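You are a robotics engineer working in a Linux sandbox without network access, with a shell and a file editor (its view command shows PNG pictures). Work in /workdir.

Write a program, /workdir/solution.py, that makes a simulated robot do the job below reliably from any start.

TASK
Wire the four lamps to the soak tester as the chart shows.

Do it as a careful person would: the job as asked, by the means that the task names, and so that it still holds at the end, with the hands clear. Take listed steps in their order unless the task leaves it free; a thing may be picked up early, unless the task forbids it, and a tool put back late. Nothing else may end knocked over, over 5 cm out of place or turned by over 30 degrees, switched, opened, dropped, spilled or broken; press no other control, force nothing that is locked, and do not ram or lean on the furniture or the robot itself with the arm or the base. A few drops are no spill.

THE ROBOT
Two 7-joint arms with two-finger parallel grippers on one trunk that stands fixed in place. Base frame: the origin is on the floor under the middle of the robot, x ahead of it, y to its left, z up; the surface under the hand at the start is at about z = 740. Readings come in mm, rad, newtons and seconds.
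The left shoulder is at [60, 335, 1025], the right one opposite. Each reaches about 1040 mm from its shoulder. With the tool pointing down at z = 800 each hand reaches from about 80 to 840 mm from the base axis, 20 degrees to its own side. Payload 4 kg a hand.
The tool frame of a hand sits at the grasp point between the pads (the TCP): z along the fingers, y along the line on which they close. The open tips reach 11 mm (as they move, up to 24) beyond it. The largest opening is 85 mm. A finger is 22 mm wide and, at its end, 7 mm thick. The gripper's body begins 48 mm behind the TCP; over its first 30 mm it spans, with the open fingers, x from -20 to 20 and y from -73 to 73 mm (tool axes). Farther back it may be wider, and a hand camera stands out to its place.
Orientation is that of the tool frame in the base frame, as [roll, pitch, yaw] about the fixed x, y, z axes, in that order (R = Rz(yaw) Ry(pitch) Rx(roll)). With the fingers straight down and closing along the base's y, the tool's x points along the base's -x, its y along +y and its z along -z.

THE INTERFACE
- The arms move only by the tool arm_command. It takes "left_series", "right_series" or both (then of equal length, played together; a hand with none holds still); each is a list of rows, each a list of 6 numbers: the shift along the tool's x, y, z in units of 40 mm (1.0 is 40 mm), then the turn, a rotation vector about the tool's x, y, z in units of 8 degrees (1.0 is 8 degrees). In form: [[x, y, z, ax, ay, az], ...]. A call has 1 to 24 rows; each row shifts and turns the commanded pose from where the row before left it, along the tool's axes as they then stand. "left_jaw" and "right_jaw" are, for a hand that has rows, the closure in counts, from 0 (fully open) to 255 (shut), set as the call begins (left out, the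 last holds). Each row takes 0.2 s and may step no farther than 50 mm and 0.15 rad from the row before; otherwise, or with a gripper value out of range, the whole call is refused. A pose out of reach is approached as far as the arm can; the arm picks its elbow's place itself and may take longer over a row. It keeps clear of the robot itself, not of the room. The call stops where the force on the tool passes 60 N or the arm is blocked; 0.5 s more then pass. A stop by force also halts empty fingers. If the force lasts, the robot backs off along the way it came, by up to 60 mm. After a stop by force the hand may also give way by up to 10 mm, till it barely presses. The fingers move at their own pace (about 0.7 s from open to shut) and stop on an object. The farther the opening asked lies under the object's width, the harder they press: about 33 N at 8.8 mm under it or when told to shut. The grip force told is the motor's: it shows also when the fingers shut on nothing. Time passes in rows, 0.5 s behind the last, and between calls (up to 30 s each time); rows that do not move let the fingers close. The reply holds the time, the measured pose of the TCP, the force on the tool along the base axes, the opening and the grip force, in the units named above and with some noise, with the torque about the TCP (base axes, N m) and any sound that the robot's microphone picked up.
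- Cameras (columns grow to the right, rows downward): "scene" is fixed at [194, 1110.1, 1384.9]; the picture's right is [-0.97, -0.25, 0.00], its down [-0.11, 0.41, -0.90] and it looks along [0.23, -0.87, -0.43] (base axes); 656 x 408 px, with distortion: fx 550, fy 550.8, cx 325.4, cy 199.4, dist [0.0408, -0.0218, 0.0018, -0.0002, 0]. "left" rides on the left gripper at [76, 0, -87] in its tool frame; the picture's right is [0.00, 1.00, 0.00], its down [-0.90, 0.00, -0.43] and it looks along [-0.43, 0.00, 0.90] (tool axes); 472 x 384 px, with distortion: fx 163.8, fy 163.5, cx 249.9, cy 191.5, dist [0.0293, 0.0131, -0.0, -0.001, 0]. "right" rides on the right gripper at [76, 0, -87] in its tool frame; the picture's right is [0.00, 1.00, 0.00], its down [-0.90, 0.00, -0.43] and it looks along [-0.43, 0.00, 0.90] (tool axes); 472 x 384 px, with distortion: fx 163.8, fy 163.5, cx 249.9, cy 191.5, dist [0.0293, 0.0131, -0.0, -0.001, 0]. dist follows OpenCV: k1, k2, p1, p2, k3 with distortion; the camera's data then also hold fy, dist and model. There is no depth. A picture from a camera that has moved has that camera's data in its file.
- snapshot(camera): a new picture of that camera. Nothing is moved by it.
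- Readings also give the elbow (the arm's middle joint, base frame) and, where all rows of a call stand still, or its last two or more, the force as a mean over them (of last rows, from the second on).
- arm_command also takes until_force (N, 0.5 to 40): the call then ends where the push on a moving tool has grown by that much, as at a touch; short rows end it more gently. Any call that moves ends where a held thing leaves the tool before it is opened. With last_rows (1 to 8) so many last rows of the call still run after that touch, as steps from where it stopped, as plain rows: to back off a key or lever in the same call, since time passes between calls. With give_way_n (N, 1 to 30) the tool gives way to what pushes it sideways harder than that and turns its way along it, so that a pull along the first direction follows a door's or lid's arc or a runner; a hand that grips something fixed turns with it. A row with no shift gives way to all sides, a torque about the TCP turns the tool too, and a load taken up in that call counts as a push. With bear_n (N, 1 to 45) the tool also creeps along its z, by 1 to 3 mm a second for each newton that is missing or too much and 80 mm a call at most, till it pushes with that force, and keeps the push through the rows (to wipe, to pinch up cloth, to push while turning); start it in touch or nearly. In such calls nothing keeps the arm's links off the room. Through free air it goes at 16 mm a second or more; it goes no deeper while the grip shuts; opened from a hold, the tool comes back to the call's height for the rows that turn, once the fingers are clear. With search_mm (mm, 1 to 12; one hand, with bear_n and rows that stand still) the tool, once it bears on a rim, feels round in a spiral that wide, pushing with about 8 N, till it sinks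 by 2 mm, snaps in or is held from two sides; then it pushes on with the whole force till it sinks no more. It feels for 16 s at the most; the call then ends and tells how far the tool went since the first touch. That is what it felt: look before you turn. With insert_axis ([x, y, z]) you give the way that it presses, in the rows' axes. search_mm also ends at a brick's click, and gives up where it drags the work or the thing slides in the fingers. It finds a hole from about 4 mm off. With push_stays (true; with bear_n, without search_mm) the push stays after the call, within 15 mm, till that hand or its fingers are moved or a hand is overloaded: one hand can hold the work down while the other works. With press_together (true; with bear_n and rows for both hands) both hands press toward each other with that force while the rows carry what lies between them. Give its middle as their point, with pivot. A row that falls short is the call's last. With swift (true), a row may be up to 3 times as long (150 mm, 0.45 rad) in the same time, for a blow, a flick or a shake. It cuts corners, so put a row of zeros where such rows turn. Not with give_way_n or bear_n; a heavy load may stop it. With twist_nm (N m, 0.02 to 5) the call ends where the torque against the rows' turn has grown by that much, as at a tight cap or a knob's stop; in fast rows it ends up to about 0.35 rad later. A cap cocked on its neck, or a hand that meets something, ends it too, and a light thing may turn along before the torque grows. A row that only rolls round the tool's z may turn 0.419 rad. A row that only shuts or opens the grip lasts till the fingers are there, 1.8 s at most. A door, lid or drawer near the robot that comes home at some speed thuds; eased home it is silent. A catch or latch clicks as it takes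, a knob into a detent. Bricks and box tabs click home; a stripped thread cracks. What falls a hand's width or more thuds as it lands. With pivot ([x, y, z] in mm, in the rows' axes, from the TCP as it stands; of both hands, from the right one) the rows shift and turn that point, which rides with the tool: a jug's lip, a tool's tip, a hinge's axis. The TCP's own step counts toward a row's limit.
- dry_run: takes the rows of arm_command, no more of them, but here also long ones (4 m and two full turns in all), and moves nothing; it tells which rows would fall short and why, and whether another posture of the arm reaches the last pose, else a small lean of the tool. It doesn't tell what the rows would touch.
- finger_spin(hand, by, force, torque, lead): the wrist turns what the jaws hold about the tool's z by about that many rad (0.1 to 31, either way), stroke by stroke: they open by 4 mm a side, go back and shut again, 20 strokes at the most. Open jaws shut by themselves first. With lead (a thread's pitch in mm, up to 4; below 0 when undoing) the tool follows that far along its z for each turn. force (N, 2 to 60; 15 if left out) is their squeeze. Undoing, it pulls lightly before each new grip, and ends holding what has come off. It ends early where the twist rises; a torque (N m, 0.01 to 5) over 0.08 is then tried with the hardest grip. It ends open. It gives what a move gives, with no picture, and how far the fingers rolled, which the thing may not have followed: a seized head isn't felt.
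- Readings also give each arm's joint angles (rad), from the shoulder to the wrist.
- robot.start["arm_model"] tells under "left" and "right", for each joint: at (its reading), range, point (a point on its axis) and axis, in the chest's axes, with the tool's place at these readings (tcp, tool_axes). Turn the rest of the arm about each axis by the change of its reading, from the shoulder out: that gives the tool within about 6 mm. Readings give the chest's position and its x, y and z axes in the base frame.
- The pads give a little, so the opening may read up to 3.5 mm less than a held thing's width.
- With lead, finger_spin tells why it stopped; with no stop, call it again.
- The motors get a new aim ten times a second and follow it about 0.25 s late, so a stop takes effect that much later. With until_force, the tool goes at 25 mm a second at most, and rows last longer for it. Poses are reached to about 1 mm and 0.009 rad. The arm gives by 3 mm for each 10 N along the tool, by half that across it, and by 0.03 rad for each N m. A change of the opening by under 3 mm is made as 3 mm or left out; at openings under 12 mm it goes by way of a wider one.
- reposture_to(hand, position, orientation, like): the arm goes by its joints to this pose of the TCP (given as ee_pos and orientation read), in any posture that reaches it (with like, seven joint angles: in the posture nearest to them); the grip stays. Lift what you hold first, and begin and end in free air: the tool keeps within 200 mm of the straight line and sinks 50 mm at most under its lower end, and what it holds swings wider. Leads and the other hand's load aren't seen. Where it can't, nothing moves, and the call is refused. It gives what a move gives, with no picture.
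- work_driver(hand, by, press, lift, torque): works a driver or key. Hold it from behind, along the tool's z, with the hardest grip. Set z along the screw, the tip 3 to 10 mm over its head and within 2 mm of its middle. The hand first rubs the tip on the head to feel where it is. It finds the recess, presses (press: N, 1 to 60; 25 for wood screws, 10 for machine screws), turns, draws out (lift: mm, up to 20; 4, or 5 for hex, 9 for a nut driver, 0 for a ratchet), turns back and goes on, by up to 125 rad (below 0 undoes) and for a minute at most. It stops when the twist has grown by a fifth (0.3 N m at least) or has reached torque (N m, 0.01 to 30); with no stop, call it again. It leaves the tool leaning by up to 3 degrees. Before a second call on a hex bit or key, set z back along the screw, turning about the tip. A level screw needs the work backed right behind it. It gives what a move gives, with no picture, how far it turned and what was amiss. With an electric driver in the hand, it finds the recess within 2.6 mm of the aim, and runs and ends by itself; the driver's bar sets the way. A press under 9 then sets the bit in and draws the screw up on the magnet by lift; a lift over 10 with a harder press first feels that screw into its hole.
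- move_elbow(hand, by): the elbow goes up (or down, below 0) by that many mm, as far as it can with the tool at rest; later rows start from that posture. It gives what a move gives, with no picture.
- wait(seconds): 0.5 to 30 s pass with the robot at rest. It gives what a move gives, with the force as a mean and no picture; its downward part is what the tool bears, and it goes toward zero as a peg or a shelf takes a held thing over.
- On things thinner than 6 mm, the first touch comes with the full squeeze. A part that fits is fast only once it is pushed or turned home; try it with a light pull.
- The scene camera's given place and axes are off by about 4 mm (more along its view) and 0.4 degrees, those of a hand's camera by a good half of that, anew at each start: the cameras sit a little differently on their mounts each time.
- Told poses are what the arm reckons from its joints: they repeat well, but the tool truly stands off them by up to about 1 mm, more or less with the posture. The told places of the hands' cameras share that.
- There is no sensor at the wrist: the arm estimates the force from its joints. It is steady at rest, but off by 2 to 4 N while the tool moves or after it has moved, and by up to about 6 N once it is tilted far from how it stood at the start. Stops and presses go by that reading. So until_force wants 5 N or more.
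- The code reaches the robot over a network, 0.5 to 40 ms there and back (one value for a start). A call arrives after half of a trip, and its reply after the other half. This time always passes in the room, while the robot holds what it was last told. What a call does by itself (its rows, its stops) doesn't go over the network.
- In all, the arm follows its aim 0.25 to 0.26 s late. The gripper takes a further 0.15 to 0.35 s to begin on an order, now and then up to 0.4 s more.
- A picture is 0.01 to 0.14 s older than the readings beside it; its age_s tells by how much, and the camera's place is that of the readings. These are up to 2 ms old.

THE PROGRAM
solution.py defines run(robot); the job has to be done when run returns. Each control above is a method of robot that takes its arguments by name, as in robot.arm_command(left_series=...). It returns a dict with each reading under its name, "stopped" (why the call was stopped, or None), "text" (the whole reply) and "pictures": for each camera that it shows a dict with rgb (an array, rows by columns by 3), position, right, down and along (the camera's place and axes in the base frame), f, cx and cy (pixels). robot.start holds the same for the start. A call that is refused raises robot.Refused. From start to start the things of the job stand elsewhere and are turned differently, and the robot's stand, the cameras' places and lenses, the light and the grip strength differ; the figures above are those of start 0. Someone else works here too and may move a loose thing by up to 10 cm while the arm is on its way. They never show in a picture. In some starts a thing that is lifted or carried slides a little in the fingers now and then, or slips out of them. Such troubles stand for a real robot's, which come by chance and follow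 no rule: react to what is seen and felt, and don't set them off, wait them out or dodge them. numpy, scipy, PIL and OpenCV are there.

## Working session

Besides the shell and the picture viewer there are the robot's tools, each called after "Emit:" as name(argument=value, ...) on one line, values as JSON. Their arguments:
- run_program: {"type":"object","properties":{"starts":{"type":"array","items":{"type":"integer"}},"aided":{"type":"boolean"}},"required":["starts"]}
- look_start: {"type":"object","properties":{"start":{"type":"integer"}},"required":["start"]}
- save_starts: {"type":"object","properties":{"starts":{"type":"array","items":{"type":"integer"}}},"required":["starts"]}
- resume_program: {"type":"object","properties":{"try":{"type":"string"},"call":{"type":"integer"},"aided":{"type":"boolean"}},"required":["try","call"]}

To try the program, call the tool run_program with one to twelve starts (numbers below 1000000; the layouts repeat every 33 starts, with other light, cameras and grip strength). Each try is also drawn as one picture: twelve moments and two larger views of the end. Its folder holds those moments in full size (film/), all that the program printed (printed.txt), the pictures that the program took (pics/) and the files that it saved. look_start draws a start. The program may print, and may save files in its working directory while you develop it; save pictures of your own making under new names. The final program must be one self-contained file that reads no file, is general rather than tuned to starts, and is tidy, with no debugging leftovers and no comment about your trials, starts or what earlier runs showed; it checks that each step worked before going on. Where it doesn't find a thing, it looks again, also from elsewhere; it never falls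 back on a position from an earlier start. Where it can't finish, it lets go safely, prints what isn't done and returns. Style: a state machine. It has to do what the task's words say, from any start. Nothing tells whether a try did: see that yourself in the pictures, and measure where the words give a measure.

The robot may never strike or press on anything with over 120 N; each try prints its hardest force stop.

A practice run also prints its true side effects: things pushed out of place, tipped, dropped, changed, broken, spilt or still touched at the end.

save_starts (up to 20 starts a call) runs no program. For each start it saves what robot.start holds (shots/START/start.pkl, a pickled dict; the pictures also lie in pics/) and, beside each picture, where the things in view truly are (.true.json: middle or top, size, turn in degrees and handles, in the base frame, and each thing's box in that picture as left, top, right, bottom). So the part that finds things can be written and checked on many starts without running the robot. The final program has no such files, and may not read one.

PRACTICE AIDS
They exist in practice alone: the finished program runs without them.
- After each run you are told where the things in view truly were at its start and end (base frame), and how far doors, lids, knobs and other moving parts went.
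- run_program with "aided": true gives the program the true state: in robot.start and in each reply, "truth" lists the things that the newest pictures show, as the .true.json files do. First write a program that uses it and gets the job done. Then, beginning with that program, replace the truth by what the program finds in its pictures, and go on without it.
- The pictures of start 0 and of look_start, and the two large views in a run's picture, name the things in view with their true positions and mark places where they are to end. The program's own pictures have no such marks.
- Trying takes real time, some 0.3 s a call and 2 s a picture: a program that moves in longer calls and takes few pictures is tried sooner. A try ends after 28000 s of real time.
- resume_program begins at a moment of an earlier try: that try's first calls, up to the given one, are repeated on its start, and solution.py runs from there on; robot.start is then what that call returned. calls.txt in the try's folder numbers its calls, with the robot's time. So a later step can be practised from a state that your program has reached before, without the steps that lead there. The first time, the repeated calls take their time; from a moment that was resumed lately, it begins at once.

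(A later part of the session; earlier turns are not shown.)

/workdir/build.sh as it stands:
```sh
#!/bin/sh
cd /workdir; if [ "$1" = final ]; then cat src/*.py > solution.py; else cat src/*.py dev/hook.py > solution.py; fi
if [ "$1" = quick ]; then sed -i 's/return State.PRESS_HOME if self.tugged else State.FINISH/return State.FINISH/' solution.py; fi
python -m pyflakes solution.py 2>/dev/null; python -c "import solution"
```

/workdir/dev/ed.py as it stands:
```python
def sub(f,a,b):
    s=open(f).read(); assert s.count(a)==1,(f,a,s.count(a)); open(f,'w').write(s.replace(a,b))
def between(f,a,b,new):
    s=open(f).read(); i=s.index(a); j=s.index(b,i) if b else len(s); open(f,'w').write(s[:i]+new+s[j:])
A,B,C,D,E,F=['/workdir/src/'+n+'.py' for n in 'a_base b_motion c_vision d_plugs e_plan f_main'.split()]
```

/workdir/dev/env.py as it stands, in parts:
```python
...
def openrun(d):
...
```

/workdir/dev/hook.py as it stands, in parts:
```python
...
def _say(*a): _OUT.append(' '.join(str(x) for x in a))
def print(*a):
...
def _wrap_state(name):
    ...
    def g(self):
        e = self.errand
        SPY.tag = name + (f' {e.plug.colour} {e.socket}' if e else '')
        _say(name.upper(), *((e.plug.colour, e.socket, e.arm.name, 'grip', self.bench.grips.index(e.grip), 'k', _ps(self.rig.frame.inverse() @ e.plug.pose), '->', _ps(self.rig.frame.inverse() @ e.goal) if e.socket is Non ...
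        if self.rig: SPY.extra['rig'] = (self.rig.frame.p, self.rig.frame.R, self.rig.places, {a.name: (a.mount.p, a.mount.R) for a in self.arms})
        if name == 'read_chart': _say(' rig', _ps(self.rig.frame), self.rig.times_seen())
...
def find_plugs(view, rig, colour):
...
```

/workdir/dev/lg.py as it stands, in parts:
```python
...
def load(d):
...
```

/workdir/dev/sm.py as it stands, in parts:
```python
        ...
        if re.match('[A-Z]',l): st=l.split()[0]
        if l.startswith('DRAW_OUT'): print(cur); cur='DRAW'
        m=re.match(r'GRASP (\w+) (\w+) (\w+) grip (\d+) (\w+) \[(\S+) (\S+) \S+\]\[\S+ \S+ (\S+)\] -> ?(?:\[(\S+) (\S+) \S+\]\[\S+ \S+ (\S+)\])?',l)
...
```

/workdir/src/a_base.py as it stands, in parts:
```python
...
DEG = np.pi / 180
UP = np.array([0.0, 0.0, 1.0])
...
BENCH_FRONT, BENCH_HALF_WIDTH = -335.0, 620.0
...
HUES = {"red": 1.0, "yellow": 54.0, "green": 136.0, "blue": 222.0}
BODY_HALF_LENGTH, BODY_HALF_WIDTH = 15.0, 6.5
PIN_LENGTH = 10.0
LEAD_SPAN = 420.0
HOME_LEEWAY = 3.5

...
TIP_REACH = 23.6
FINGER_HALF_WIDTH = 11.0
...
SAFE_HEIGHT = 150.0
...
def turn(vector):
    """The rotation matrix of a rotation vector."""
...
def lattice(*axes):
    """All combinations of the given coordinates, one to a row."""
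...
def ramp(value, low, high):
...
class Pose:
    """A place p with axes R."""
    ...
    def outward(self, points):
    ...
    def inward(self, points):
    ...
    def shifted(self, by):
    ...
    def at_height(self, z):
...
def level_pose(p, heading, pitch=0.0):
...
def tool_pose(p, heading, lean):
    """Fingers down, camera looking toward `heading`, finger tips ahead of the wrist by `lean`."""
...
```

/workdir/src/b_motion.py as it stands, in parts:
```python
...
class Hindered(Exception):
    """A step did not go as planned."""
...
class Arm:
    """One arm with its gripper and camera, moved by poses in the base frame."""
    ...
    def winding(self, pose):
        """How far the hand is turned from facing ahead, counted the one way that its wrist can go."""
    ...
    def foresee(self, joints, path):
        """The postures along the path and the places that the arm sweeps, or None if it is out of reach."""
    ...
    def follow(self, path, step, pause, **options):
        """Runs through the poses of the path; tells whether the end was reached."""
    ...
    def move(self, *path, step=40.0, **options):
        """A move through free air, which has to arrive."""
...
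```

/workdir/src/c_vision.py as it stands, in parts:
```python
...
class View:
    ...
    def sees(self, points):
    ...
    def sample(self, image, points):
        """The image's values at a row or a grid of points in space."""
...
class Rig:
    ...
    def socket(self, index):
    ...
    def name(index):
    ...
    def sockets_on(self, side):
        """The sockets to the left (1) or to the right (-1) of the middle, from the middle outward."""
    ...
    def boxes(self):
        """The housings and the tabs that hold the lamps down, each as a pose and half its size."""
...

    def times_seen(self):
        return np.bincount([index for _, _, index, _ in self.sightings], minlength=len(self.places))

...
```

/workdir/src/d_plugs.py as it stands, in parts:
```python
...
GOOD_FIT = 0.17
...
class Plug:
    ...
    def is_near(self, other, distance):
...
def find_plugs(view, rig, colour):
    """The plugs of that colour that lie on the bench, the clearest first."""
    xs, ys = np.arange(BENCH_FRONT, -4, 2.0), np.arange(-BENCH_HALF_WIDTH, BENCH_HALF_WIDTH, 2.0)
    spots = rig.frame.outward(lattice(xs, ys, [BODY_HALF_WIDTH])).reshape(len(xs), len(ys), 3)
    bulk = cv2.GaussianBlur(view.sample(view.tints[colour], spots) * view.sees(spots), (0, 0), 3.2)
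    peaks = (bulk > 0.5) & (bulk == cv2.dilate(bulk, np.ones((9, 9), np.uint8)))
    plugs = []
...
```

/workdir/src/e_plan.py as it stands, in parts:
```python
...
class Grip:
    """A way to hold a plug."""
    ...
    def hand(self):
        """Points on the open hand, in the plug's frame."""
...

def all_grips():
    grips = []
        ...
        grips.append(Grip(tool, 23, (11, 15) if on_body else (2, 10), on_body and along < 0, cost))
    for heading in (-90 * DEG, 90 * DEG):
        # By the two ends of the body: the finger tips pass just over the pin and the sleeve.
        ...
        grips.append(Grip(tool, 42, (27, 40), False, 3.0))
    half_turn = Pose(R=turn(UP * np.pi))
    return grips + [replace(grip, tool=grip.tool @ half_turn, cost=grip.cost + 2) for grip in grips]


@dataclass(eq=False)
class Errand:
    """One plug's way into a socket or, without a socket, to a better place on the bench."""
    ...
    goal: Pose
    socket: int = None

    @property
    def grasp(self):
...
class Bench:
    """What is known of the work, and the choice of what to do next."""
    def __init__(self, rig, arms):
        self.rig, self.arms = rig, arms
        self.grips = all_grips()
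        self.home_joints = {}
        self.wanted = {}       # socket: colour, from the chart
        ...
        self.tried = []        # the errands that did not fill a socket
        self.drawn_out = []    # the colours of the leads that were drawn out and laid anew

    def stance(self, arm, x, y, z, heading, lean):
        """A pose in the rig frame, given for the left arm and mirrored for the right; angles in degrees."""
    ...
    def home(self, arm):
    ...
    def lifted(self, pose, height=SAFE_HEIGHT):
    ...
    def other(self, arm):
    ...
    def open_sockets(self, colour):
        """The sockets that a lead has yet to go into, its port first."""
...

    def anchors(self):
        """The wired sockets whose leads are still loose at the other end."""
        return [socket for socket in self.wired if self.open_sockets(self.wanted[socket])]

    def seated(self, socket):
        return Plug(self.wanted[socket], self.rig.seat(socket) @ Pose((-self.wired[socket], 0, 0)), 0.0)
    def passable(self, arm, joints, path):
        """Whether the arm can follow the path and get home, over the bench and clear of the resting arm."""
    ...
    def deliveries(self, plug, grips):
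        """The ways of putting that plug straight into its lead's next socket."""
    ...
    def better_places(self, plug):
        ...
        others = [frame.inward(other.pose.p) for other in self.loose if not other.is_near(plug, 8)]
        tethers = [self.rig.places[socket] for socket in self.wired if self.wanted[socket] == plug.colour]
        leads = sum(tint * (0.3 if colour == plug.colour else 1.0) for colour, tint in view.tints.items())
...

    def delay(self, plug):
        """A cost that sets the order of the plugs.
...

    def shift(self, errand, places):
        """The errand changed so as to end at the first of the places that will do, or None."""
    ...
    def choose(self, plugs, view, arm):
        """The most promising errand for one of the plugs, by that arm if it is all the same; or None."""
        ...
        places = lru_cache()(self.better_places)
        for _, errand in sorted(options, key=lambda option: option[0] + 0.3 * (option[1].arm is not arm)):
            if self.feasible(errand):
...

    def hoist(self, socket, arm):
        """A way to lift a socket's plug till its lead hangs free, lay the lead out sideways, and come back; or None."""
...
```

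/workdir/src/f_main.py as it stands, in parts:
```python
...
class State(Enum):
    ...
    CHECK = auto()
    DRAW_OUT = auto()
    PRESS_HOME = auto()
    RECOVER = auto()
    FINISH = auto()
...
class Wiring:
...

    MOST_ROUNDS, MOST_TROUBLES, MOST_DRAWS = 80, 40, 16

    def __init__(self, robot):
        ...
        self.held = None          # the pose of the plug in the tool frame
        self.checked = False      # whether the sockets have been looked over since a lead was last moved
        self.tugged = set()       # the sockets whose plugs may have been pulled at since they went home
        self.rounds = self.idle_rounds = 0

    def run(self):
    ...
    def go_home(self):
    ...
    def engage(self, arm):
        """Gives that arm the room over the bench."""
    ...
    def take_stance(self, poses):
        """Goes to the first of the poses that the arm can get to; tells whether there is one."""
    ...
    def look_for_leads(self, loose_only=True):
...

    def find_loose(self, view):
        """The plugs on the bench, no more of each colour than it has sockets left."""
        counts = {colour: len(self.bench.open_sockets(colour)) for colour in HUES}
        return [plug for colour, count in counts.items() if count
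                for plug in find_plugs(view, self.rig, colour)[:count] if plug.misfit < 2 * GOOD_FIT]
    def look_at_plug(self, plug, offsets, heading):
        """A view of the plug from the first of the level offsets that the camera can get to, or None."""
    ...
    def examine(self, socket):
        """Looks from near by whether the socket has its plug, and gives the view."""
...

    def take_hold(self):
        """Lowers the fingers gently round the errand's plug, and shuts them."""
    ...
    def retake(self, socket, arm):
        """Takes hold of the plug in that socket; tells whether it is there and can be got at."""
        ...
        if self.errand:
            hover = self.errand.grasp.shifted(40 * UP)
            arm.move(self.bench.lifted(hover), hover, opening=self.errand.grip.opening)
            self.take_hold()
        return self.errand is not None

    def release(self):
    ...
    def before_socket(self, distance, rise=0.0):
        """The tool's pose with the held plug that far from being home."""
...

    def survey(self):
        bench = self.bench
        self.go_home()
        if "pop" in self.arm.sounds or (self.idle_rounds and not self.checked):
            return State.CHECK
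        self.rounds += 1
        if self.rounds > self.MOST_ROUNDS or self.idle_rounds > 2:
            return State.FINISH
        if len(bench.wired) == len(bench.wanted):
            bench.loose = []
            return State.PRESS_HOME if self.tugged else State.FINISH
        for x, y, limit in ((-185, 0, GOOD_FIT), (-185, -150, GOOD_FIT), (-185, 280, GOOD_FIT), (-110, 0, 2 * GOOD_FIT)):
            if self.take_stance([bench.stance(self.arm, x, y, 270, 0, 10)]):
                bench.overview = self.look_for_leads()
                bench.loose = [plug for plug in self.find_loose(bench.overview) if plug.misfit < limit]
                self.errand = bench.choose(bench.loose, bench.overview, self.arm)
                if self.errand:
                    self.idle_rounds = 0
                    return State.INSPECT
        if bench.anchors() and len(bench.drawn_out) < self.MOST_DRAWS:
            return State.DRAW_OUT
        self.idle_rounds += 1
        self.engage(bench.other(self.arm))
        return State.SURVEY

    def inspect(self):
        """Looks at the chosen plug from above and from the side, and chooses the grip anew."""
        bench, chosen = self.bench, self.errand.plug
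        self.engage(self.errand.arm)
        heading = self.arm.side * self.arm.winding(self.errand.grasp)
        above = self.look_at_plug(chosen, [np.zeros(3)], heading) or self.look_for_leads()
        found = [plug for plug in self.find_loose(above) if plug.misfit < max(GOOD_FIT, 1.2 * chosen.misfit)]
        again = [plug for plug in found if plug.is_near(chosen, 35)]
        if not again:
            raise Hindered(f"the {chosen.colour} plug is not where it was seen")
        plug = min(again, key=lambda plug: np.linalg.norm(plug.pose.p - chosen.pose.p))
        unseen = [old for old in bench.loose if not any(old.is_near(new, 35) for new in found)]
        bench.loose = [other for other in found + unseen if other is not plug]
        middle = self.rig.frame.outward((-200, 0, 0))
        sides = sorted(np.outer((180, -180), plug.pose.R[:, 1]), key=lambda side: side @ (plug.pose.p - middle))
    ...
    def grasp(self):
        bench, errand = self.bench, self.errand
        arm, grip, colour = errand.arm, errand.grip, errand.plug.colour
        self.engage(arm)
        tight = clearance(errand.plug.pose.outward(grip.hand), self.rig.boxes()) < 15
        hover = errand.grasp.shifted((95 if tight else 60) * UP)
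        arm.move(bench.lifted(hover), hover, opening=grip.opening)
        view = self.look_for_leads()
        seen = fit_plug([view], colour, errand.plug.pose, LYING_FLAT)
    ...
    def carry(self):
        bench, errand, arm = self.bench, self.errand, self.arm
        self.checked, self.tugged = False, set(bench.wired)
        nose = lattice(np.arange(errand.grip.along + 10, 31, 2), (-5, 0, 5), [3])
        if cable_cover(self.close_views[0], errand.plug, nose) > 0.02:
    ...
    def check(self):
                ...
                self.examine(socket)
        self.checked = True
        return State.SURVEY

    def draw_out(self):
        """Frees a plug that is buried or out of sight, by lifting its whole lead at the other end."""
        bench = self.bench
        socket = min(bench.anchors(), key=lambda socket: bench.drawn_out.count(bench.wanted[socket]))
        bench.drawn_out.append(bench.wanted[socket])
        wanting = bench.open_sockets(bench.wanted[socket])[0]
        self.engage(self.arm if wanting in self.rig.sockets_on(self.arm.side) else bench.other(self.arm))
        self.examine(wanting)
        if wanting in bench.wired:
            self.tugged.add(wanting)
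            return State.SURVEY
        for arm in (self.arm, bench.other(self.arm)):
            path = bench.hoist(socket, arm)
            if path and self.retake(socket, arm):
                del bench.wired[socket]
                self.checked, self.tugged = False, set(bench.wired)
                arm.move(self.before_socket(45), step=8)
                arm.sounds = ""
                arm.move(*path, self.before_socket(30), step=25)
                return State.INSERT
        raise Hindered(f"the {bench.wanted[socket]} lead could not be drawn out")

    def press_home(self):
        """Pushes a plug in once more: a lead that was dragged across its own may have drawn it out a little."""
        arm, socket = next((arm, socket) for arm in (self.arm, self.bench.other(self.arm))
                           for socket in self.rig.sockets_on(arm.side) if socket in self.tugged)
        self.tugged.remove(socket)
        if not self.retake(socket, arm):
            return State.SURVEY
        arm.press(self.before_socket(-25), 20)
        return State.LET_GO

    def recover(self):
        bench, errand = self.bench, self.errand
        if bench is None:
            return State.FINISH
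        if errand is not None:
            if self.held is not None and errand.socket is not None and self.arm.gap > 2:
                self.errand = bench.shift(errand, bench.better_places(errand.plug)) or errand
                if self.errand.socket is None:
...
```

```bash
cd /workdir && python dev/ov.py runs/019_start7 2.6 3 9 15 21 27 61 69; cp view/a.png /tmp/1.png; python dev/cr.py runs/019_start7 3 6 30 28 29 30 36 37 38; cp view/b.png /tmp/2.png; LOW=44 TOP=156 python dev/ov.py runs/019_start19 2.6 3 51 $(grep -A4 "^SURVEY" runs/019_start19/log.txt | grep -o "pic [0-9]*" | cut -c5- | awk '$1>52 && $1<102 || $1>125 && $1<150' | tr '\n' ' '); cat > dev/st.py <<'E'
import cv2,sys,numpy as np
ims=[cv2.imread(f) for f in sys.argv[1:]]; w=max(i.shape[1] for i in ims)
cv2.imwrite('/workdir/view/a.png',np.vstack([cv2.copyMakeBorder(i,0,2,0,w-i.shape[1],0) for i in ims]))
E
python dev/st.py /tmp/1.png /tmp/2.png view/a.png; grep -B5 -A3 "arm was blocked" runs/019_start19/log.txt | head -12 | cut -c1-160; grep -A6 "pic 30 " runs/019_start7/log.txt | cut -c1-130
```

```text
   fit green 0.066 d[0.4 0.5 0.0][0.0 0.0 0.0] truth [-0.2 -0.8 0.8] tilt 89
  #362 t573 r 6 t_jaw=186 p[-27.1 204.7 103.4] F[-1 -1 1] g22.8 
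  #363 t575 r 9 force=8 p[-27.8 204.7 63.1] F[-2 -1 0] g22.8 
  #364 t577 r 1 t_jaw=255 p[-27.8 204.7 63.3] F[-2 -1 0] g12.8 
  #365 t579 r 7  p[-73.7 205.2 63.3] F[-1 -2 -0] g12.8 heard: pop
  #366 t584 r 24  p[-203.0 -32.2 506.1] F[2 -1 -15] g12.8 stopped in row 24 (right hand): the arm was blocked; the commanded pose is now the measured one
!! DRAW_OUT: the right arm did not arrive: stopped in row 24 (right hand): the arm was blocked; the commanded pose is now the measured one
RECOVER
LAY_DOWN
  #367 t590 r 24  p[-231.8 102.6 137.3] F[-1 -2 -0] g13.2 
  #109 pic 30 left
   locate 3 green 0.155 z6.5 p-0 raw[-228.1 -135.2 6.8][-29.8 0.4 120.4] truth [5.2 -5.4 1.1] tilt 89
  #110 t183 l 3  p[-225.3 -140.4 51.5] F[-1 1 2] g22.7 
  #111 t185 l 5 force=8 p[-224.6 -140.6 37.7] F[-0 3 4] g22.7 stopped in row 5 (left hand): the force on the tool changed by as mu
!! GRASP: the fingers met something beside the green plug
RECOVER
  #112 t186 l 1 t_jaw=186 p[-224.5 -140.7 37.7] F[-1 3 4] g22.7 
```

View /workdir/view/a.png

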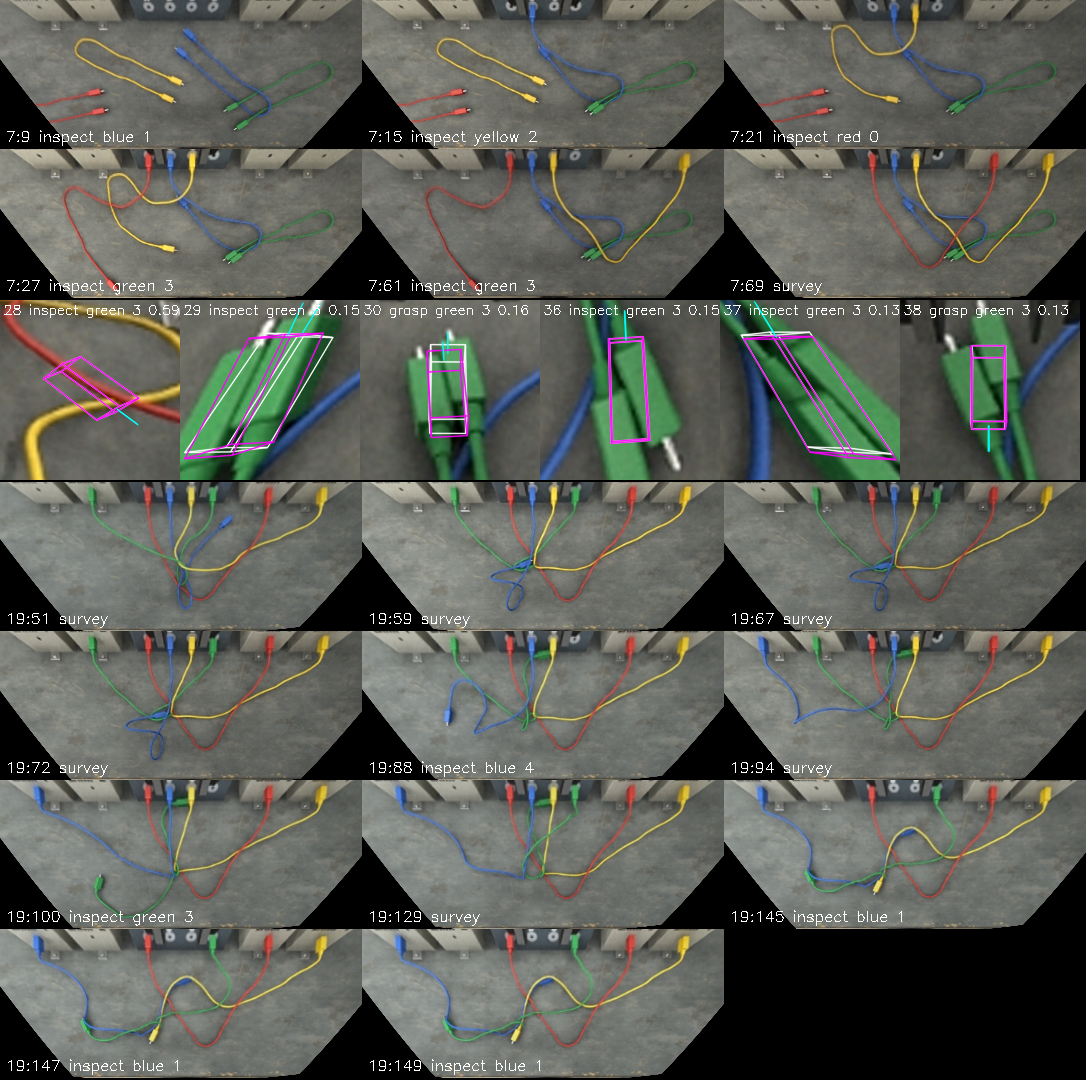

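```bash
cd /workdir && grep -h "jaw=255" runs/01[6-9]*/log.txt | grep -o " g[0-9.]*" | sort | uniq -c | sort -k2.2n | tr '\n' ' '; python - <<'E'
exec(open('dev/ed.py').read())
# ---- finding a stretch of cable
sub(D,'''    xs, ys = np.arange(BENCH_FRONT, -4, 2.0), np.arange(-BENCH_HALF_WIDTH, BENCH_HALF_WIDTH, 2.0)
    spots = rig.frame.outward(lattice(xs, ys, [BODY_HALF_WIDTH])).reshape(len(xs), len(ys), 3)
''','''    spots = rig.floor(BODY_HALF_WIDTH)
''')
sub(C,'''    def times_seen(self):''','''    def floor(self, height):
        """A grid of points, 2 mm apart, that high over the bench before the boxes."""
        xs, ys = np.arange(BENCH_FRONT, -4, 2.0), np.arange(-BENCH_HALF_WIDTH, BENCH_HALF_WIDTH, 2.0)
        return self.frame.outward(lattice(xs, ys, [height])).reshape(len(xs), len(ys), 3)

    def times_seen(self):''')
s=open(D).read().rstrip()+'''


def find_stretches(view, rig, colour):
    """Places where that colour's cable lies straight, each as a stand-in for a plug; its misfit is the clutter."""
    tint, leads = view.tints[colour], sum(view.tints.values())
    spots = rig.floor(CABLE_RADIUS)[10:]
    spots = spots[(view.sample(tint, spots) > 0.7) & view.sees(spots)]
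    headings = np.arange(0, 180, 10) * DEG
    lines = lattice(range(-16, 17, 4), [0], [0]) @ turn(np.outer(-headings, UP))
    beside = lattice(range(-16, 17, 2), np.r_[-26:-5:2, 6:27:2], [0])
    stretches = []
    for spot in spots[::len(spots) // 120 + 1]:
        straightness = view.sample(tint, spot + lines).mean(1)
        pose = level_pose(spot, headings[np.argmax(straightness)])
        if straightness.max() > 0.7:
            clutter = view.sample(leads, pose.outward(beside)).mean()
            stretches.append(Plug(colour, pose.at_height(rig.bench + BODY_HALF_WIDTH), clutter))
    return stretches


'''
open(D,'w').write(s)
sub(A,"LEAD_SPAN = 420.0\n","CABLE_RADIUS = 2.0\nLEAD_SPAN = 420.0\n")

# ---- grips
between(E,"def all_grips():","    for heading in (-90 * DEG",'''def astride(along, lean, rise):
    """The tool in a plug's frame: its tips `along` ahead of the middle and `rise` over the underside."""
    height = rise - BODY_HALF_WIDTH + TIP_REACH * np.cos(lean) + FINGER_HALF_WIDTH * abs(np.sin(lean))
    return tool_pose((along - TIP_REACH * np.sin(lean), 0, height), 0, lean)


def both_ways(grips):
    """The grips, and the same with the hand turned half round."""
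    half_turn = Pose(R=turn(UP * np.pi))
    return grips + [replace(grip, tool=grip.tool @ half_turn, cost=grip.cost + 2) for grip in grips]


def plug_grips():
    grips = [Grip(astride(along, lean * DEG, rise), 23, (11, 15), along < 0, cost)
             for along, lean, rise, cost in ((-3, 12, 1.5, 0.0), (-3, 22, 1.5, 0.5), (-3, 32, 1.2, 1.0),
                                             (-3, 7, 4.5, 1.5), (-10, 12, 1.5, 1.5),
                                             (9, 10, 1.5, 1.0), (3, -20, 1.5, 1.0))]
''')
sub(E,'''    half_turn = Pose(R=turn(UP * np.pi))
    return grips + [replace(grip, tool=grip.tool @ half_turn, cost=grip.cost + 2) for grip in grips]


@dataclass''','''    return both_ways(grips)


@dataclass''')
sub(E,"        self.grips = all_grips()\n","        self.grips = plug_grips()\n        self.cable_grips = both_ways([Grip(astride(0, 0, -0.5), 23, (1.5, 6), False, 0.0)])\n")
sub(E,"    socket: int = None\n","    socket: int = None\n    cost: float = 0.0\n")
sub(E,'''    def anchors(self):
        """The wired sockets whose leads are still loose at the other end."""
        return [socket for socket in self.wired if self.open_sockets(self.wanted[socket])]
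''','''    def anchors(self, colour):
        """The sockets that a lead is in."""
        return [socket for socket in self.wired if self.wanted[socket] == colour]
''')
sub(E,"[self.rig.places[socket] for socket in self.wired if self.wanted[socket] == plug.colour]","self.rig.places[self.anchors(plug.colour)]")
between(E,"    def delay(self, plug):","    def shift(self",'''    def precedence(self, errand):
        """Sets the order of the leads.

        Wired leads come to lie over the loose plugs, most of all before the tester.  So the nearest
        go first, and every lead gets one end in before any gets the second.
        """
        x, y, _ = self.rig.frame.inward(errand.plug.pose.p)
        return len(self.anchors(errand.plug.colour)), np.hypot(x, y / 4) / 12 + errand.cost

    def options(self, plug, view):
        """The errands for that plug that are less trouble than lifting its lead and laying it out anew."""
        x, y, _ = self.rig.frame.inward(plug.pose.p)
        ends_in = [len(self.anchors(colour)) for colour in HUES]
        limit = (5 if self.anchors(plug.colour) else 8) + 2 * ends_in.count(2) + 3 * self.hoisted.count(plug.colour)
        would_be_buried = self.anchors(plug.colour) and 0 in ends_in and x > -110 and abs(y) < 140
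        tried = [errand.grip for errand in self.tried if errand.plug.is_near(plug, 30)]
        doubt = 3 * len(tried) + 100 * max(plug.misfit - GOOD_FIT / 2, 0) + (6 if would_be_buried else 0)
        trouble = {grip: doubt + grip.cost + grip.clutter(view, plug) + tried.count(grip) for grip in self.grips}
        options = [replace(errand, cost=trouble[errand.grip] + 3.5 * (errand.twist > 190 * DEG))
                   for errand in self.deliveries(plug, self.grips)]
        options += [Errand(plug, arm, grip, plug.pose, cost=trouble[grip] + 3)
                    for arm, grip in itertools.product(self.arms, self.grips)]
        return [replace(errand, cost=errand.cost - x / 25) for errand in options if errand.cost < limit]

''')
sub(E,"for _, errand in sorted(options, key=lambda option: option[0] + 0.3 * (option[1].arm is not arm)):","for errand in sorted(options, key=lambda errand: errand.cost + 0.3 * (errand.arm is not arm)):")
sub(E,"        self.drawn_out = []    # the colours of the leads that were drawn out and laid anew\n","        self.hoisted = []      # the colours of the leads that were lifted and laid out anew\n")
between(E,"    def hoist(self, socket, arm):",None,'''    def cable_hold(self, colour, view, near=None):
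        """The best way to take that colour's lead by its cable and lay it down in mid bench, or None."""
        plugs = [plug.pose.p for plug in find_plugs(self.overview, self.rig, colour)[:1]]

        def cost(errand):
            stretch = errand.plug
            return (30 * stretch.misfit + 3 * sum(tried.plug.is_near(stretch, 40) for tried in self.tried)
                    + sum(abs(np.linalg.norm(stretch.pose.p - plug) - 220) / 100 for plug in plugs)
                    + (errand.arm.side * stretch.pose.p[1] < 0) + errand.twist / 3)

        middle = self.rig.frame.outward((-190, 0, BODY_HALF_WIDTH))
        errands = [Errand(stretch, arm, grip, level_pose(middle, grip.tool.heading + np.pi))
                   for stretch in find_stretches(view, self.rig, colour) if near is None or stretch.is_near(near, 60)
                   for arm, grip in itertools.product(self.arms, self.cable_grips)]
        return next(filter(self.feasible, sorted(errands, key=cost)), None)

    def hoist(self, colour, arm, end, length=1.0):
        """The tool's way up till a lead hangs free, and down to `end` while the lead is laid out sideways; or None.

        `length` is the share of the lead that hangs from the hand.
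        """
        view, frame = self.overview, self.rig.frame
        end = frame.inward(end) * (1, 1, 0)
        leads = sum(tint for name, tint in view.tints.items() if name != colour)
        others = [frame.inward(plug.pose.p) for plug in self.loose if plug.colour != colour]
        patch = lattice(range(-60, 61, 4), range(-60, 61, 4), [0])

        def crowding(spot):
            trail = np.linspace(np.minimum(end, (-150, np.inf, 0)), spot, 20)
            return (abs(spot[0] + 200) / 100 - min(abs(spot[1]), 300) / 100 + 2 * (arm.side * spot[1] < 0)
                    + 50 * view.sample(leads, frame.outward(spot + patch)).mean()
                    + sum(ramp(np.linalg.norm(trail - other, axis=1).min(), 50, 20) for other in others))

        spots = [np.array([x, end[1] + side * np.sqrt((length * span) ** 2 - (x - end[0]) ** 2), 0])
                 for x, span, side in itertools.product(range(-240, -119, 40), (380, 310), (1, -1))]
        for spot in sorted((spot for spot in spots if abs(spot[1]) < 440), key=crowding):
            stages = np.array([(0.4, 450), (1, 680), (1, 540), (0.5, 440), (0.15, 280), (0, 0)]) * (1, length)
            path = [frame @ tool_pose(end + share * (spot - end), 0, (height - 80) / 6.5 * DEG).at_height(height)
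                    for share, height in np.maximum(stages, (0, SAFE_HEIGHT))]
            if self.passable(arm, self.home_joints[arm], path):
                return path
        return None


''')

# ---- states
sub(F,"    DRAW_OUT = auto()\n","    DRAW_OUT = auto()\n    SHAKE_OUT = auto()\n")
sub(F,"MOST_ROUNDS, MOST_TROUBLES, MOST_DRAWS = 80, 40, 16","MOST_ROUNDS, MOST_TROUBLES, MOST_HOISTS = 100, 60, 8")
sub(F,"        self.rounds = self.idle_rounds = 0\n","        self.rounds = 0\n")
sub(F,"        self.checked = False      # whether the sockets have been looked over since a lead was last moved\n","")
sub(F,"        self.checked, self.tugged = False, set(bench.wired)\n        nose","        self.tugged = set(bench.wired)\n        nose")
sub(F,"        self.checked = True\n","")
between(F,"    def survey(self):","    def inspect(self):",'''    def survey(self):
        """Looks over the bench and decides which lead to work on, and how."""
        bench = self.bench
        self.go_home()
        if "pop" in self.arm.sounds:
            return State.CHECK
        self.rounds += 1
        if self.rounds > self.MOST_ROUNDS:
            return State.FINISH
        bench.loose, bench.overview = [], None
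        stuck, errands = [colour for colour in HUES if bench.open_sockets(colour)], []
        if not stuck:
            return State.PRESS_HOME if self.tugged else State.FINISH
        for x, y in ((-185, 0), (-185, -150), (-185, 280), (-110, 0)):
            if stuck and (self.take_stance([bench.stance(self.arm, x, y, 270, 0, 10)]) or not bench.overview):
                view = self.look_for_leads()
                bench.overview = bench.overview or view
                found = [plug for plug in self.find_loose(view, stuck) if plug.misfit < GOOD_FIT]
                bench.note(found)
                errands += filter(None, (bench.choose([plug for plug in found if plug.colour == colour], view, self.arm)
                                         for colour in stuck))
                stuck = [colour for colour in stuck if all(errand.plug.colour != colour for errand in errands)]
        errand = min(errands, key=bench.precedence, default=None)
        if errand:
            # A lead that lies all loose may yet be uncovered when the others get their first ends in.
            stuck = [colour for colour in stuck if bench.hoisted.count(colour) < 3
                     and (bench.anchors(colour) or bench.anchors(errand.plug.colour))]
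        if not stuck:
            self.errand = errand
            return State.INSPECT
        colour = min(stuck, key=bench.hoisted.count)
        if bench.hoisted.count(colour) >= self.MOST_HOISTS:
            return State.FINISH
        bench.hoisted.append(colour)
        return State.DRAW_OUT if bench.anchors(colour) else State.SHAKE_OUT

''')
sub(F,'''    def find_loose(self, view):
        """The plugs on the bench, no more of each colour than it has sockets left."""
        counts = {colour: len(self.bench.open_sockets(colour)) for colour in HUES}
''','''    def find_loose(self, view, colours):
        """The plugs on the bench, no more of each colour than it has sockets left."""
        counts = {colour: len(self.bench.open_sockets(colour)) for colour in colours}
''')
sub(F,"self.find_loose(above) if","self.find_loose(above, HUES) if")
sub(F,'''        unseen = [old for old in bench.loose if not any(old.is_near(new, 35) for new in found)]
        bench.loose = [other for other in found + unseen if other is not plug]
''','''        bench.note(found)
        bench.loose.remove(plug)
''')
sub(E,'''    def seated(self, socket):''','''    def note(self, plugs):
        """Takes newly seen plugs into the list of the loose ones."""
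        self.loose = plugs + [old for old in self.loose if not any(old.is_near(new, 35) for new in plugs)]

    def seated(self, socket):''')
between(F,"    def draw_out(self):","    def press_home(self):",'''    def draw_out(self):
        """Frees a plug that is buried or out of sight, by lifting its whole lead at the end that is in."""
        bench, colour = self.bench, self.bench.hoisted[-1]
        (socket,), (wanting,) = bench.anchors(colour), bench.open_sockets(colour)
        self.engage(self.arm if wanting in self.rig.sockets_on(self.arm.side) else bench.other(self.arm))
        self.examine(wanting)
        if wanting in bench.wired:
            self.tugged.add(wanting)
            return State.SURVEY
        for arm in (self.arm, bench.other(self.arm)):
            path = bench.hoist(colour, arm, self.rig.socket(socket).outward((-90, 0, 0)))
            if path and self.retake(socket, arm):
                del bench.wired[socket]
                arm.move(self.before_socket(45), step=8)
                arm.sounds = ""
                self.lift_lead(path)
                arm.move(self.before_socket(30), step=25)
                return State.INSERT
        raise Hindered(f"the {colour} lead could not be drawn out")

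    def shake_out(self):
        """Frees the plugs of a lead that lies all loose, by lifting it at its cable."""
        bench, colour = self.bench, self.bench.hoisted[-1]
        errand = self.errand = bench.cable_hold(colour, bench.overview)
        if errand:
            self.engage(errand.arm)
            above = self.look_at_plug(errand.plug, [np.zeros(3)], 0) or self.look_for_leads()
            errand = bench.cable_hold(colour, above, errand.plug)
        path = errand and bench.hoist(colour, errand.arm, errand.goal.p, 0.75)
        if not path:
            raise Hindered(f"there is no way to take the {colour} lead")
        self.errand = errand
        self.engage(errand.arm)
        self.hover(40)
        self.take_hold()
        self.lift_lead(path)
        return State.LAY_DOWN

''')
sub(F,'''            hover = self.errand.grasp.shifted(40 * UP)
            arm.move(self.bench.lifted(hover), hover, opening=self.errand.grip.opening)
            self.take_hold()
        return self.errand is not None
''','''            self.hover(40)
            self.take_hold()
        return self.errand is not None

    def lift_lead(self, path):
        """Follows the path with the held lead; if that catches, goes straight to the path's end."""
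        arm, self.tugged = self.arm, set(self.bench.wired)
        if not arm.follow([self.bench.lifted(arm.aim)] + path, 25, 0):
            arm.move(self.bench.lifted(arm.aim), path[-1], step=25)
''')
sub(F,'''    def take_hold(self):''','''    def hover(self, height):
        """Brings the open fingers that high over where they are to grip."""
        over = self.errand.grasp.shifted(height * UP)
        self.arm.move(self.bench.lifted(over), over, opening=self.errand.grip.opening)

    def take_hold(self):''')
sub(F,'''        hover = errand.grasp.shifted((95 if tight else 60) * UP)
        arm.move(bench.lifted(hover), hover, opening=grip.opening)
''','''        self.hover(95 if tight else 60)
''')
sub(F,'''        bench, errand = self.bench, self.errand
        arm, grip, colour = errand.arm''','''        errand = self.errand
        arm, grip, colour = errand.arm''')
sub('dev/sm.py',"if l.startswith('DRAW_OUT'): print(cur); cur='DRAW'","if l.startswith(('DRAW_OUT','SHAKE')): print(cur); cur=l")
sub('dev/hook.py',"_say(name.upper(), *(","_say(name.upper(), *(self.bench.hoisted[-1:] + [f'p{len(SPY.log)}'] if name.endswith('_out') else []), *(")
E
./build.sh quick; cat > dev/t8.py <<'E'
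exec(open('/workdir/dev/env.py').read())
def mkbench(st,run,i,wired=()):
    L,rig,view,fa=openrun(run)
    class R: start=pickle.load(open(f'shots/{st%33}/start.pkl','rb'))
    arms=[Arm(R,'left'),Arm(R,'right')]; b=Bench(rig,arms)
    b.wanted={0:'red',1:'blue',2:'yellow',3:'green',4:'blue',5:'green',6:'red',7:'yellow'}
    for a in arms: b.home_joints[a]=a.foresee(a.joints,[b.home(a)])[0][-1]
    b.overview=view(i); b.wired={s:0 for s in wired}
    return b,rig,view,arms
if __name__=='__main__':
  for st,run,i in ((7,'runs/019_start7',27),(26,'runs/019_start26',9)):
    b,rig,view,arms=mkbench(st,run,i)
    for c in HUES:
        t=time.time(); e=b.cable_hold(c,b.overview); p=b.hoist(c,e.arm,e.goal.p,0.75)
        print(c,rig.frame.inward(e.plug.pose.p),round(e.plug.pose.heading/DEG),e.arm.name,round(e.arm.winding(e.grasp)/DEG),round(e.arm.winding(e.arrival)/DEG),p and rig.frame.inward(p[1].p),round(time.time()-t,1))
E
python dev/t8.py
```

```text
      1  g13.4       1  g13.7       1  g15.7       1  g17.6       1  g18.0       1  g2.0       1  g2.4       1  g3.5       1  g8.0       2  g0.0       2  g13.6       2  g14.5       3  g18.5       7  g12.7       7  g30.0       9  g13.3      15  g13.1      16  g12.9      53  g12.8     100  g13.2 red [-105.   300.     6.5] 20 left 20 0 [-200.    284.82  510.  ] 0.4
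yellow [-47.  192.    6.5] 0 left 0 0 [-240.    280.58  510.  ] 0.6
green [-127.  -326.     6.5] 120 right 60 0 [-200.   -284.82  510.  ] 0.2
blue [-157.  -204.     6.5] 30 right -30 0 [-240.   -280.58  510.  ] 0.2
red [-185.   278.     6.5] 60 left 60 0 [-160.    283.42  510.  ] 0.3
yellow [-299.   252.     6.5] 110 left 110 0 [-240.    280.58  510.  ] 0.3
green [-173.  -330.     6.5] 110 right 70 0 [-200.   -284.82  510.  ] 0.3
blue [ -75.  -278.     6.5] 110 right 70 0 [-240.   -280.58  510.  ] 0.5
```

```bash
cd /workdir && cat build.sh && wc -l src/*.py && cat src/a_base.py src/b_motion.py
```

```text
#!/bin/sh
cd /workdir; if [ "$1" = final ]; then cat src/*.py > solution.py; else cat src/*.py dev/hook.py > solution.py; fi
if [ "$1" = quick ]; then sed -i 's/return State.PRESS_HOME if self.tugged else State.FINISH/return State.FINISH/' solution.py; fi
python -m pyflakes solution.py 2>/dev/null; python -c "import solution"
  124 src/a_base.py
  161 src/b_motion.py
  281 src/c_vision.py
  157 src/d_plugs.py
  283 src/e_plan.py
  439 src/f_main.py
 1445 total
"""Wire the four lamps to the soak tester as the chart shows.

The program finds the tester and the lamps, measures their sockets, reads the
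chart, and then takes one plug after the other from the bench and pushes it
home.  A plug that cannot be taken where it lies is first laid somewhere better.

Lengths are in mm, angles in rad, forces in N.  The "rig" frame lies on the
bench under the middle of the tester's front: x into the boxes, y to the left.
A plug's frame lies in the middle of its body, with x along the pin.
"""
import itertools
from contextlib import suppress
from dataclasses import dataclass, replace
from enum import Enum, auto
from functools import cached_property, lru_cache

import cv2
import numpy as np
from scipy.optimize import least_squares, linear_sum_assignment
from scipy.spatial.transform import Rotation

DEG = np.pi / 180
UP = np.array([0.0, 0.0, 1.0])

# The equipment, in the rig frame.
BENCH_HEIGHT = 740.0
BENCH_FRONT, BENCH_HALF_WIDTH = -335.0, 620.0
PORT_Y = (75.0, 25.0, -25.0, -75.0)
LAMP_Y = (330.0, 205.0, -205.0, -330.0)
SOCKET_Z = 42.0
TESTER_HALF_WIDTH, TESTER_HEIGHT = 113.0, 107.0
LAMP_HALF_WIDTH, LAMP_HEIGHT = 50.0, 92.0

# The leads.
HUES = {"red": 1.0, "yellow": 54.0, "green": 136.0, "blue": 222.0}
BODY_HALF_LENGTH, BODY_HALF_WIDTH = 15.0, 6.5
PIN_LENGTH = 10.0
CABLE_RADIUS = 2.0
LEAD_SPAN = 420.0
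HOME_LEEWAY = 3.5

# The hand.
TIP_REACH = 23.6
FINGER_HALF_WIDTH = 11.0
FULL_OPENING = 85.0
CAMERA_PLACE = np.array([76.0, 0.0, -87.0])
CLEAR_ROWS = 208
SAFE_HEIGHT = 150.0


# ---------------------------------------------------------------- geometry

def turn(vector):
    """The rotation matrix of a rotation vector."""
    return Rotation.from_rotvec(vector).as_matrix()


def turn_between(first, second):
    """The rotation vector from one set of axes to another, in the first one's axes."""
    return Rotation.from_matrix(first.T @ second).as_rotvec()


def wrap(angle):
    return (angle + np.pi) % (2 * np.pi) - np.pi


def lattice(*axes):
    """All combinations of the given coordinates, one to a row."""
    return np.stack(np.meshgrid(*axes, indexing="ij"), -1).reshape(-1, len(axes)).astype(float)


def ramp(value, low, high):
    return np.clip((value - low) / (high - low), 0.0, 1.0)


class Pose:
    """A place p with axes R."""

    def __init__(self, p=(0.0, 0.0, 0.0), R=None):
        self.p = np.array(p, float)
        self.R = np.eye(3) if R is None else R

    def __matmul__(self, other):
        return Pose(self.p + self.R @ other.p, self.R @ other.R)

    def inverse(self):
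        return Pose(-self.R.T @ self.p, self.R.T)

    def outward(self, points):
        return np.asarray(points, float) @ self.R.T + self.p

    def inward(self, points):
        return (np.asarray(points, float) - self.p) @ self.R

    def shifted(self, by):
        return Pose(self.p + by, self.R)

    def at_height(self, z):
        return Pose((self.p[0], self.p[1], z), self.R)

    @property
    def heading(self):
        return np.arctan2(self.R[1, 0], self.R[0, 0])

    @property
    def pitch(self):
        return -np.arcsin(self.R[2, 0])


def clearance(points, boxes):
    """The least distance of the points from the boxes, each given as a pose and half its size."""
    return min((np.linalg.norm(np.maximum(np.abs(pose.inward(points)) - half, 0), axis=1).min()
                for pose, half in boxes), default=np.inf)


def level_pose(p, heading, pitch=0.0):
    return Pose(p, turn(UP * heading) @ turn((0.0, pitch, 0.0)))


def tool_pose(p, heading, lean):
    """Fingers down, camera looking toward `heading`, finger tips ahead of the wrist by `lean`."""
    return Pose(p, turn(UP * heading) @ turn((0.0, np.pi - lean, 0.0)))


# ---------------------------------------------------------------- motion

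class Hindered(Exception):
    """A step did not go as planned."""


class Kinematics:
    """Foresees the postures that an arm goes through along a path of the tool."""

    def __init__(self, model, chest):
        self.at = np.array(model["at"])
        self.low, self.high = np.array(model["range"]).T
        self.points = chest.outward(model["point"])
        self.axes = np.array(model["axis"]) @ chest.R.T
        self.tool = chest @ Pose(model["tcp"], np.array(model["tool_axes"]).T)

    def forward(self, joints):
        """The tool's pose, and a point and the axis of each joint."""
        R, shift, points, axes = np.eye(3), np.zeros(3), [], []
        for point, axis, own in zip(self.points, self.axes,
                                    turn(self.axes * (joints - self.at)[:, None])):
            points.append(R @ point + shift)
            axes.append(R @ axis)
            R = R @ own
            shift = points[-1] - R @ point
        return Pose(shift, R) @ self.tool, np.array(points), np.array(axes)

    def solve(self, joints, goal):
        """The nearest posture that reaches the goal and its joints' places, or None."""
        for _ in range(12):
            tool, points, axes = self.forward(joints)
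            error = np.r_[(goal.p - tool.p) / 300, tool.R @ turn_between(tool.R, goal.R)]
            if np.abs(error).max() < 3e-3:
                return joints, points
            jacobian = np.vstack([np.cross(axes, tool.p - points).T / 300, axes.T])
            for _ in range(2):
                change = jacobian.T @ np.linalg.solve(jacobian @ jacobian.T + 1e-4 * np.eye(6), error)
                jacobian[:, np.where(change > 0, joints >= self.high, joints <= self.low)] = 0
            joints = np.clip(joints + np.clip(change, -0.3, 0.3), self.low, self.high)
        return None


class Arm:
    """One arm with its gripper and camera, moved by poses in the base frame."""

    STILL = [0.0] * 6

    def __init__(self, robot, name):
        self.robot, self.name = robot, name
        self.side = 1 if name == "left" else -1
        self.reply = robot.start
        chest = Pose(robot.start["chest position"], np.array(robot.start["chest axes"]).T)
        self.kinematics = Kinematics(robot.start["arm_model"][name], chest)
        self.aim = self.pose
        self.mount = Pose()
        self.white = None
        self.sounds = ""

    def reading(self, key):
        return np.array(self.reply[f"{self.name}_{key}"], float)

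    @property
    def pose(self):
        return Pose(self.reading("ee_pos"),
                    Rotation.from_euler("xyz", self.reading("orientation")).as_matrix())

    @property
    def joints(self):
        return self.reading("joint angles")

    @property
    def gap(self):
        return float(self.reading("finger_gap"))

    def winding(self, pose):
        """How far the hand is turned from facing ahead, counted the one way that its wrist can go."""
        heading = np.arctan2(-pose.R[0, 1], pose.R[1, 1])
        return (self.side * heading + 35 * DEG) % (2 * np.pi) - 35 * DEG

    def trace(self, start, path, step):
        """The poses from the start through the path, a row apart."""
        poses = [start]
        for goal in path:
            here = poses[-1]
            wind = self.side * (self.winding(goal) - self.winding(here))
            tilt = turn_between(here.R, turn(-wind * UP) @ goal.R)
            count = int(np.ceil(max(1, np.linalg.norm(goal.p - here.p) / step,
                                    (abs(wind) + np.linalg.norm(tilt)) / 0.145)))
            poses += [Pose(here.p + part * (goal.p - here.p), turn(part * wind * UP) @ here.R @ turn(part * tilt))
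                      for part in np.arange(1, count + 1) / count]
        return poses

    def foresee(self, joints, path):
        """The postures along the path and the places that the arm sweeps, or None if it is out of reach."""
        postures, swept = [joints], []
        for pose in self.trace(self.kinematics.forward(joints)[0], path, 40.0):
            solved = self.kinematics.solve(postures[-1], pose)
            if solved is None or solved[0][3] < 0.3 or np.abs(solved[0] - postures[-1]).max() > 0.6:
                return None
            postures.append(solved[0])
            chain = np.vstack([solved[1][[1, 3, 5]], pose.p])
            swept.append(np.linspace(chain[:-1], chain[1:], 6).reshape(-1, 3))
        return postures, np.vstack(swept)

    def send(self, rows, opening=None, **options):
        """One call of arm_command; tells whether all of its rows were carried out."""
        options[f"{self.name}_series"] = rows
        if opening is not None:
            options[f"{self.name}_jaw"] = int(round(255 * (1 - opening / FULL_OPENING)))
        self.reply = self.robot.arm_command(**options)
        self.sounds += "".join(line for line in self.reply["text"].splitlines() if line.startswith("heard"))
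        return not self.reply["stopped"] and "out of reach" not in self.reply["text"]

    def follow(self, path, step, pause, **options):
        """Runs through the poses of the path; tells whether the end was reached."""
        poses = self.trace(self.aim, path, step)
        rows = [np.r_[here.inward(there.p) / 40, turn_between(here.R, there.R) / (8 * DEG)].tolist()
                for here, there in zip(poses, poses[1:])] + [self.STILL] * pause
        for first in range(0, len(rows), 24):
            if not self.send(rows[first:first + 24], **options):
                self.aim = self.pose
                return False
        self.aim = poses[-1]
        return True

    def move(self, *path, step=40.0, **options):
        """A move through free air, which has to arrive."""
        if not self.follow(path, step, 1, **options):
            raise Hindered(f"the {self.name} arm did not arrive: {self.reply['stopped'] or 'out of reach'}")
        # The commanded pose is never told: keep the estimate of it near the measured one.
        measured = self.pose
        self.aim = Pose((self.aim.p + measured.p) / 2,
                        self.aim.R @ turn(turn_between(self.aim.R, measured.R) / 2))

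    def press(self, goal, force, step=3.0):
        """Moves toward the goal until the push has grown by `force`; tells whether it has."""
        touched = not self.follow([goal], step, 0, until_force=force)
        if touched and np.linalg.norm(turn_between(self.aim.R, goal.R)) < 2 * DEG:
            self.aim = Pose(self.aim.p, goal.R)
        return touched

    def picture(self):
        """A new picture, its camera placed by the tool's reading, which the moves go by too."""
        picture = self.robot.snapshot(camera=self.name)["pictures"][self.name]
        place = self.pose.outward(CAMERA_PLACE)
        return dict(picture, position=place) if np.linalg.norm(place - picture["position"]) < 4 else picture

    def set_opening(self, opening):
        self.send([self.STILL], opening=opening)

    def reposture(self, joints):
        """Brings back an elbow that has drifted, if the robot finds a way to do so."""
        if np.abs(self.joints - joints).max() < 0.25:
            return
        try:
            self.reply = self.robot.reposture_to(
                hand=self.name, position=self.aim.p.tolist(), like=joints.tolist(),
                orientation=Rotation.from_matrix(self.aim.R).as_euler("xyz").tolist())
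        except self.robot.Refused:
            return
        self.aim = self.pose
```

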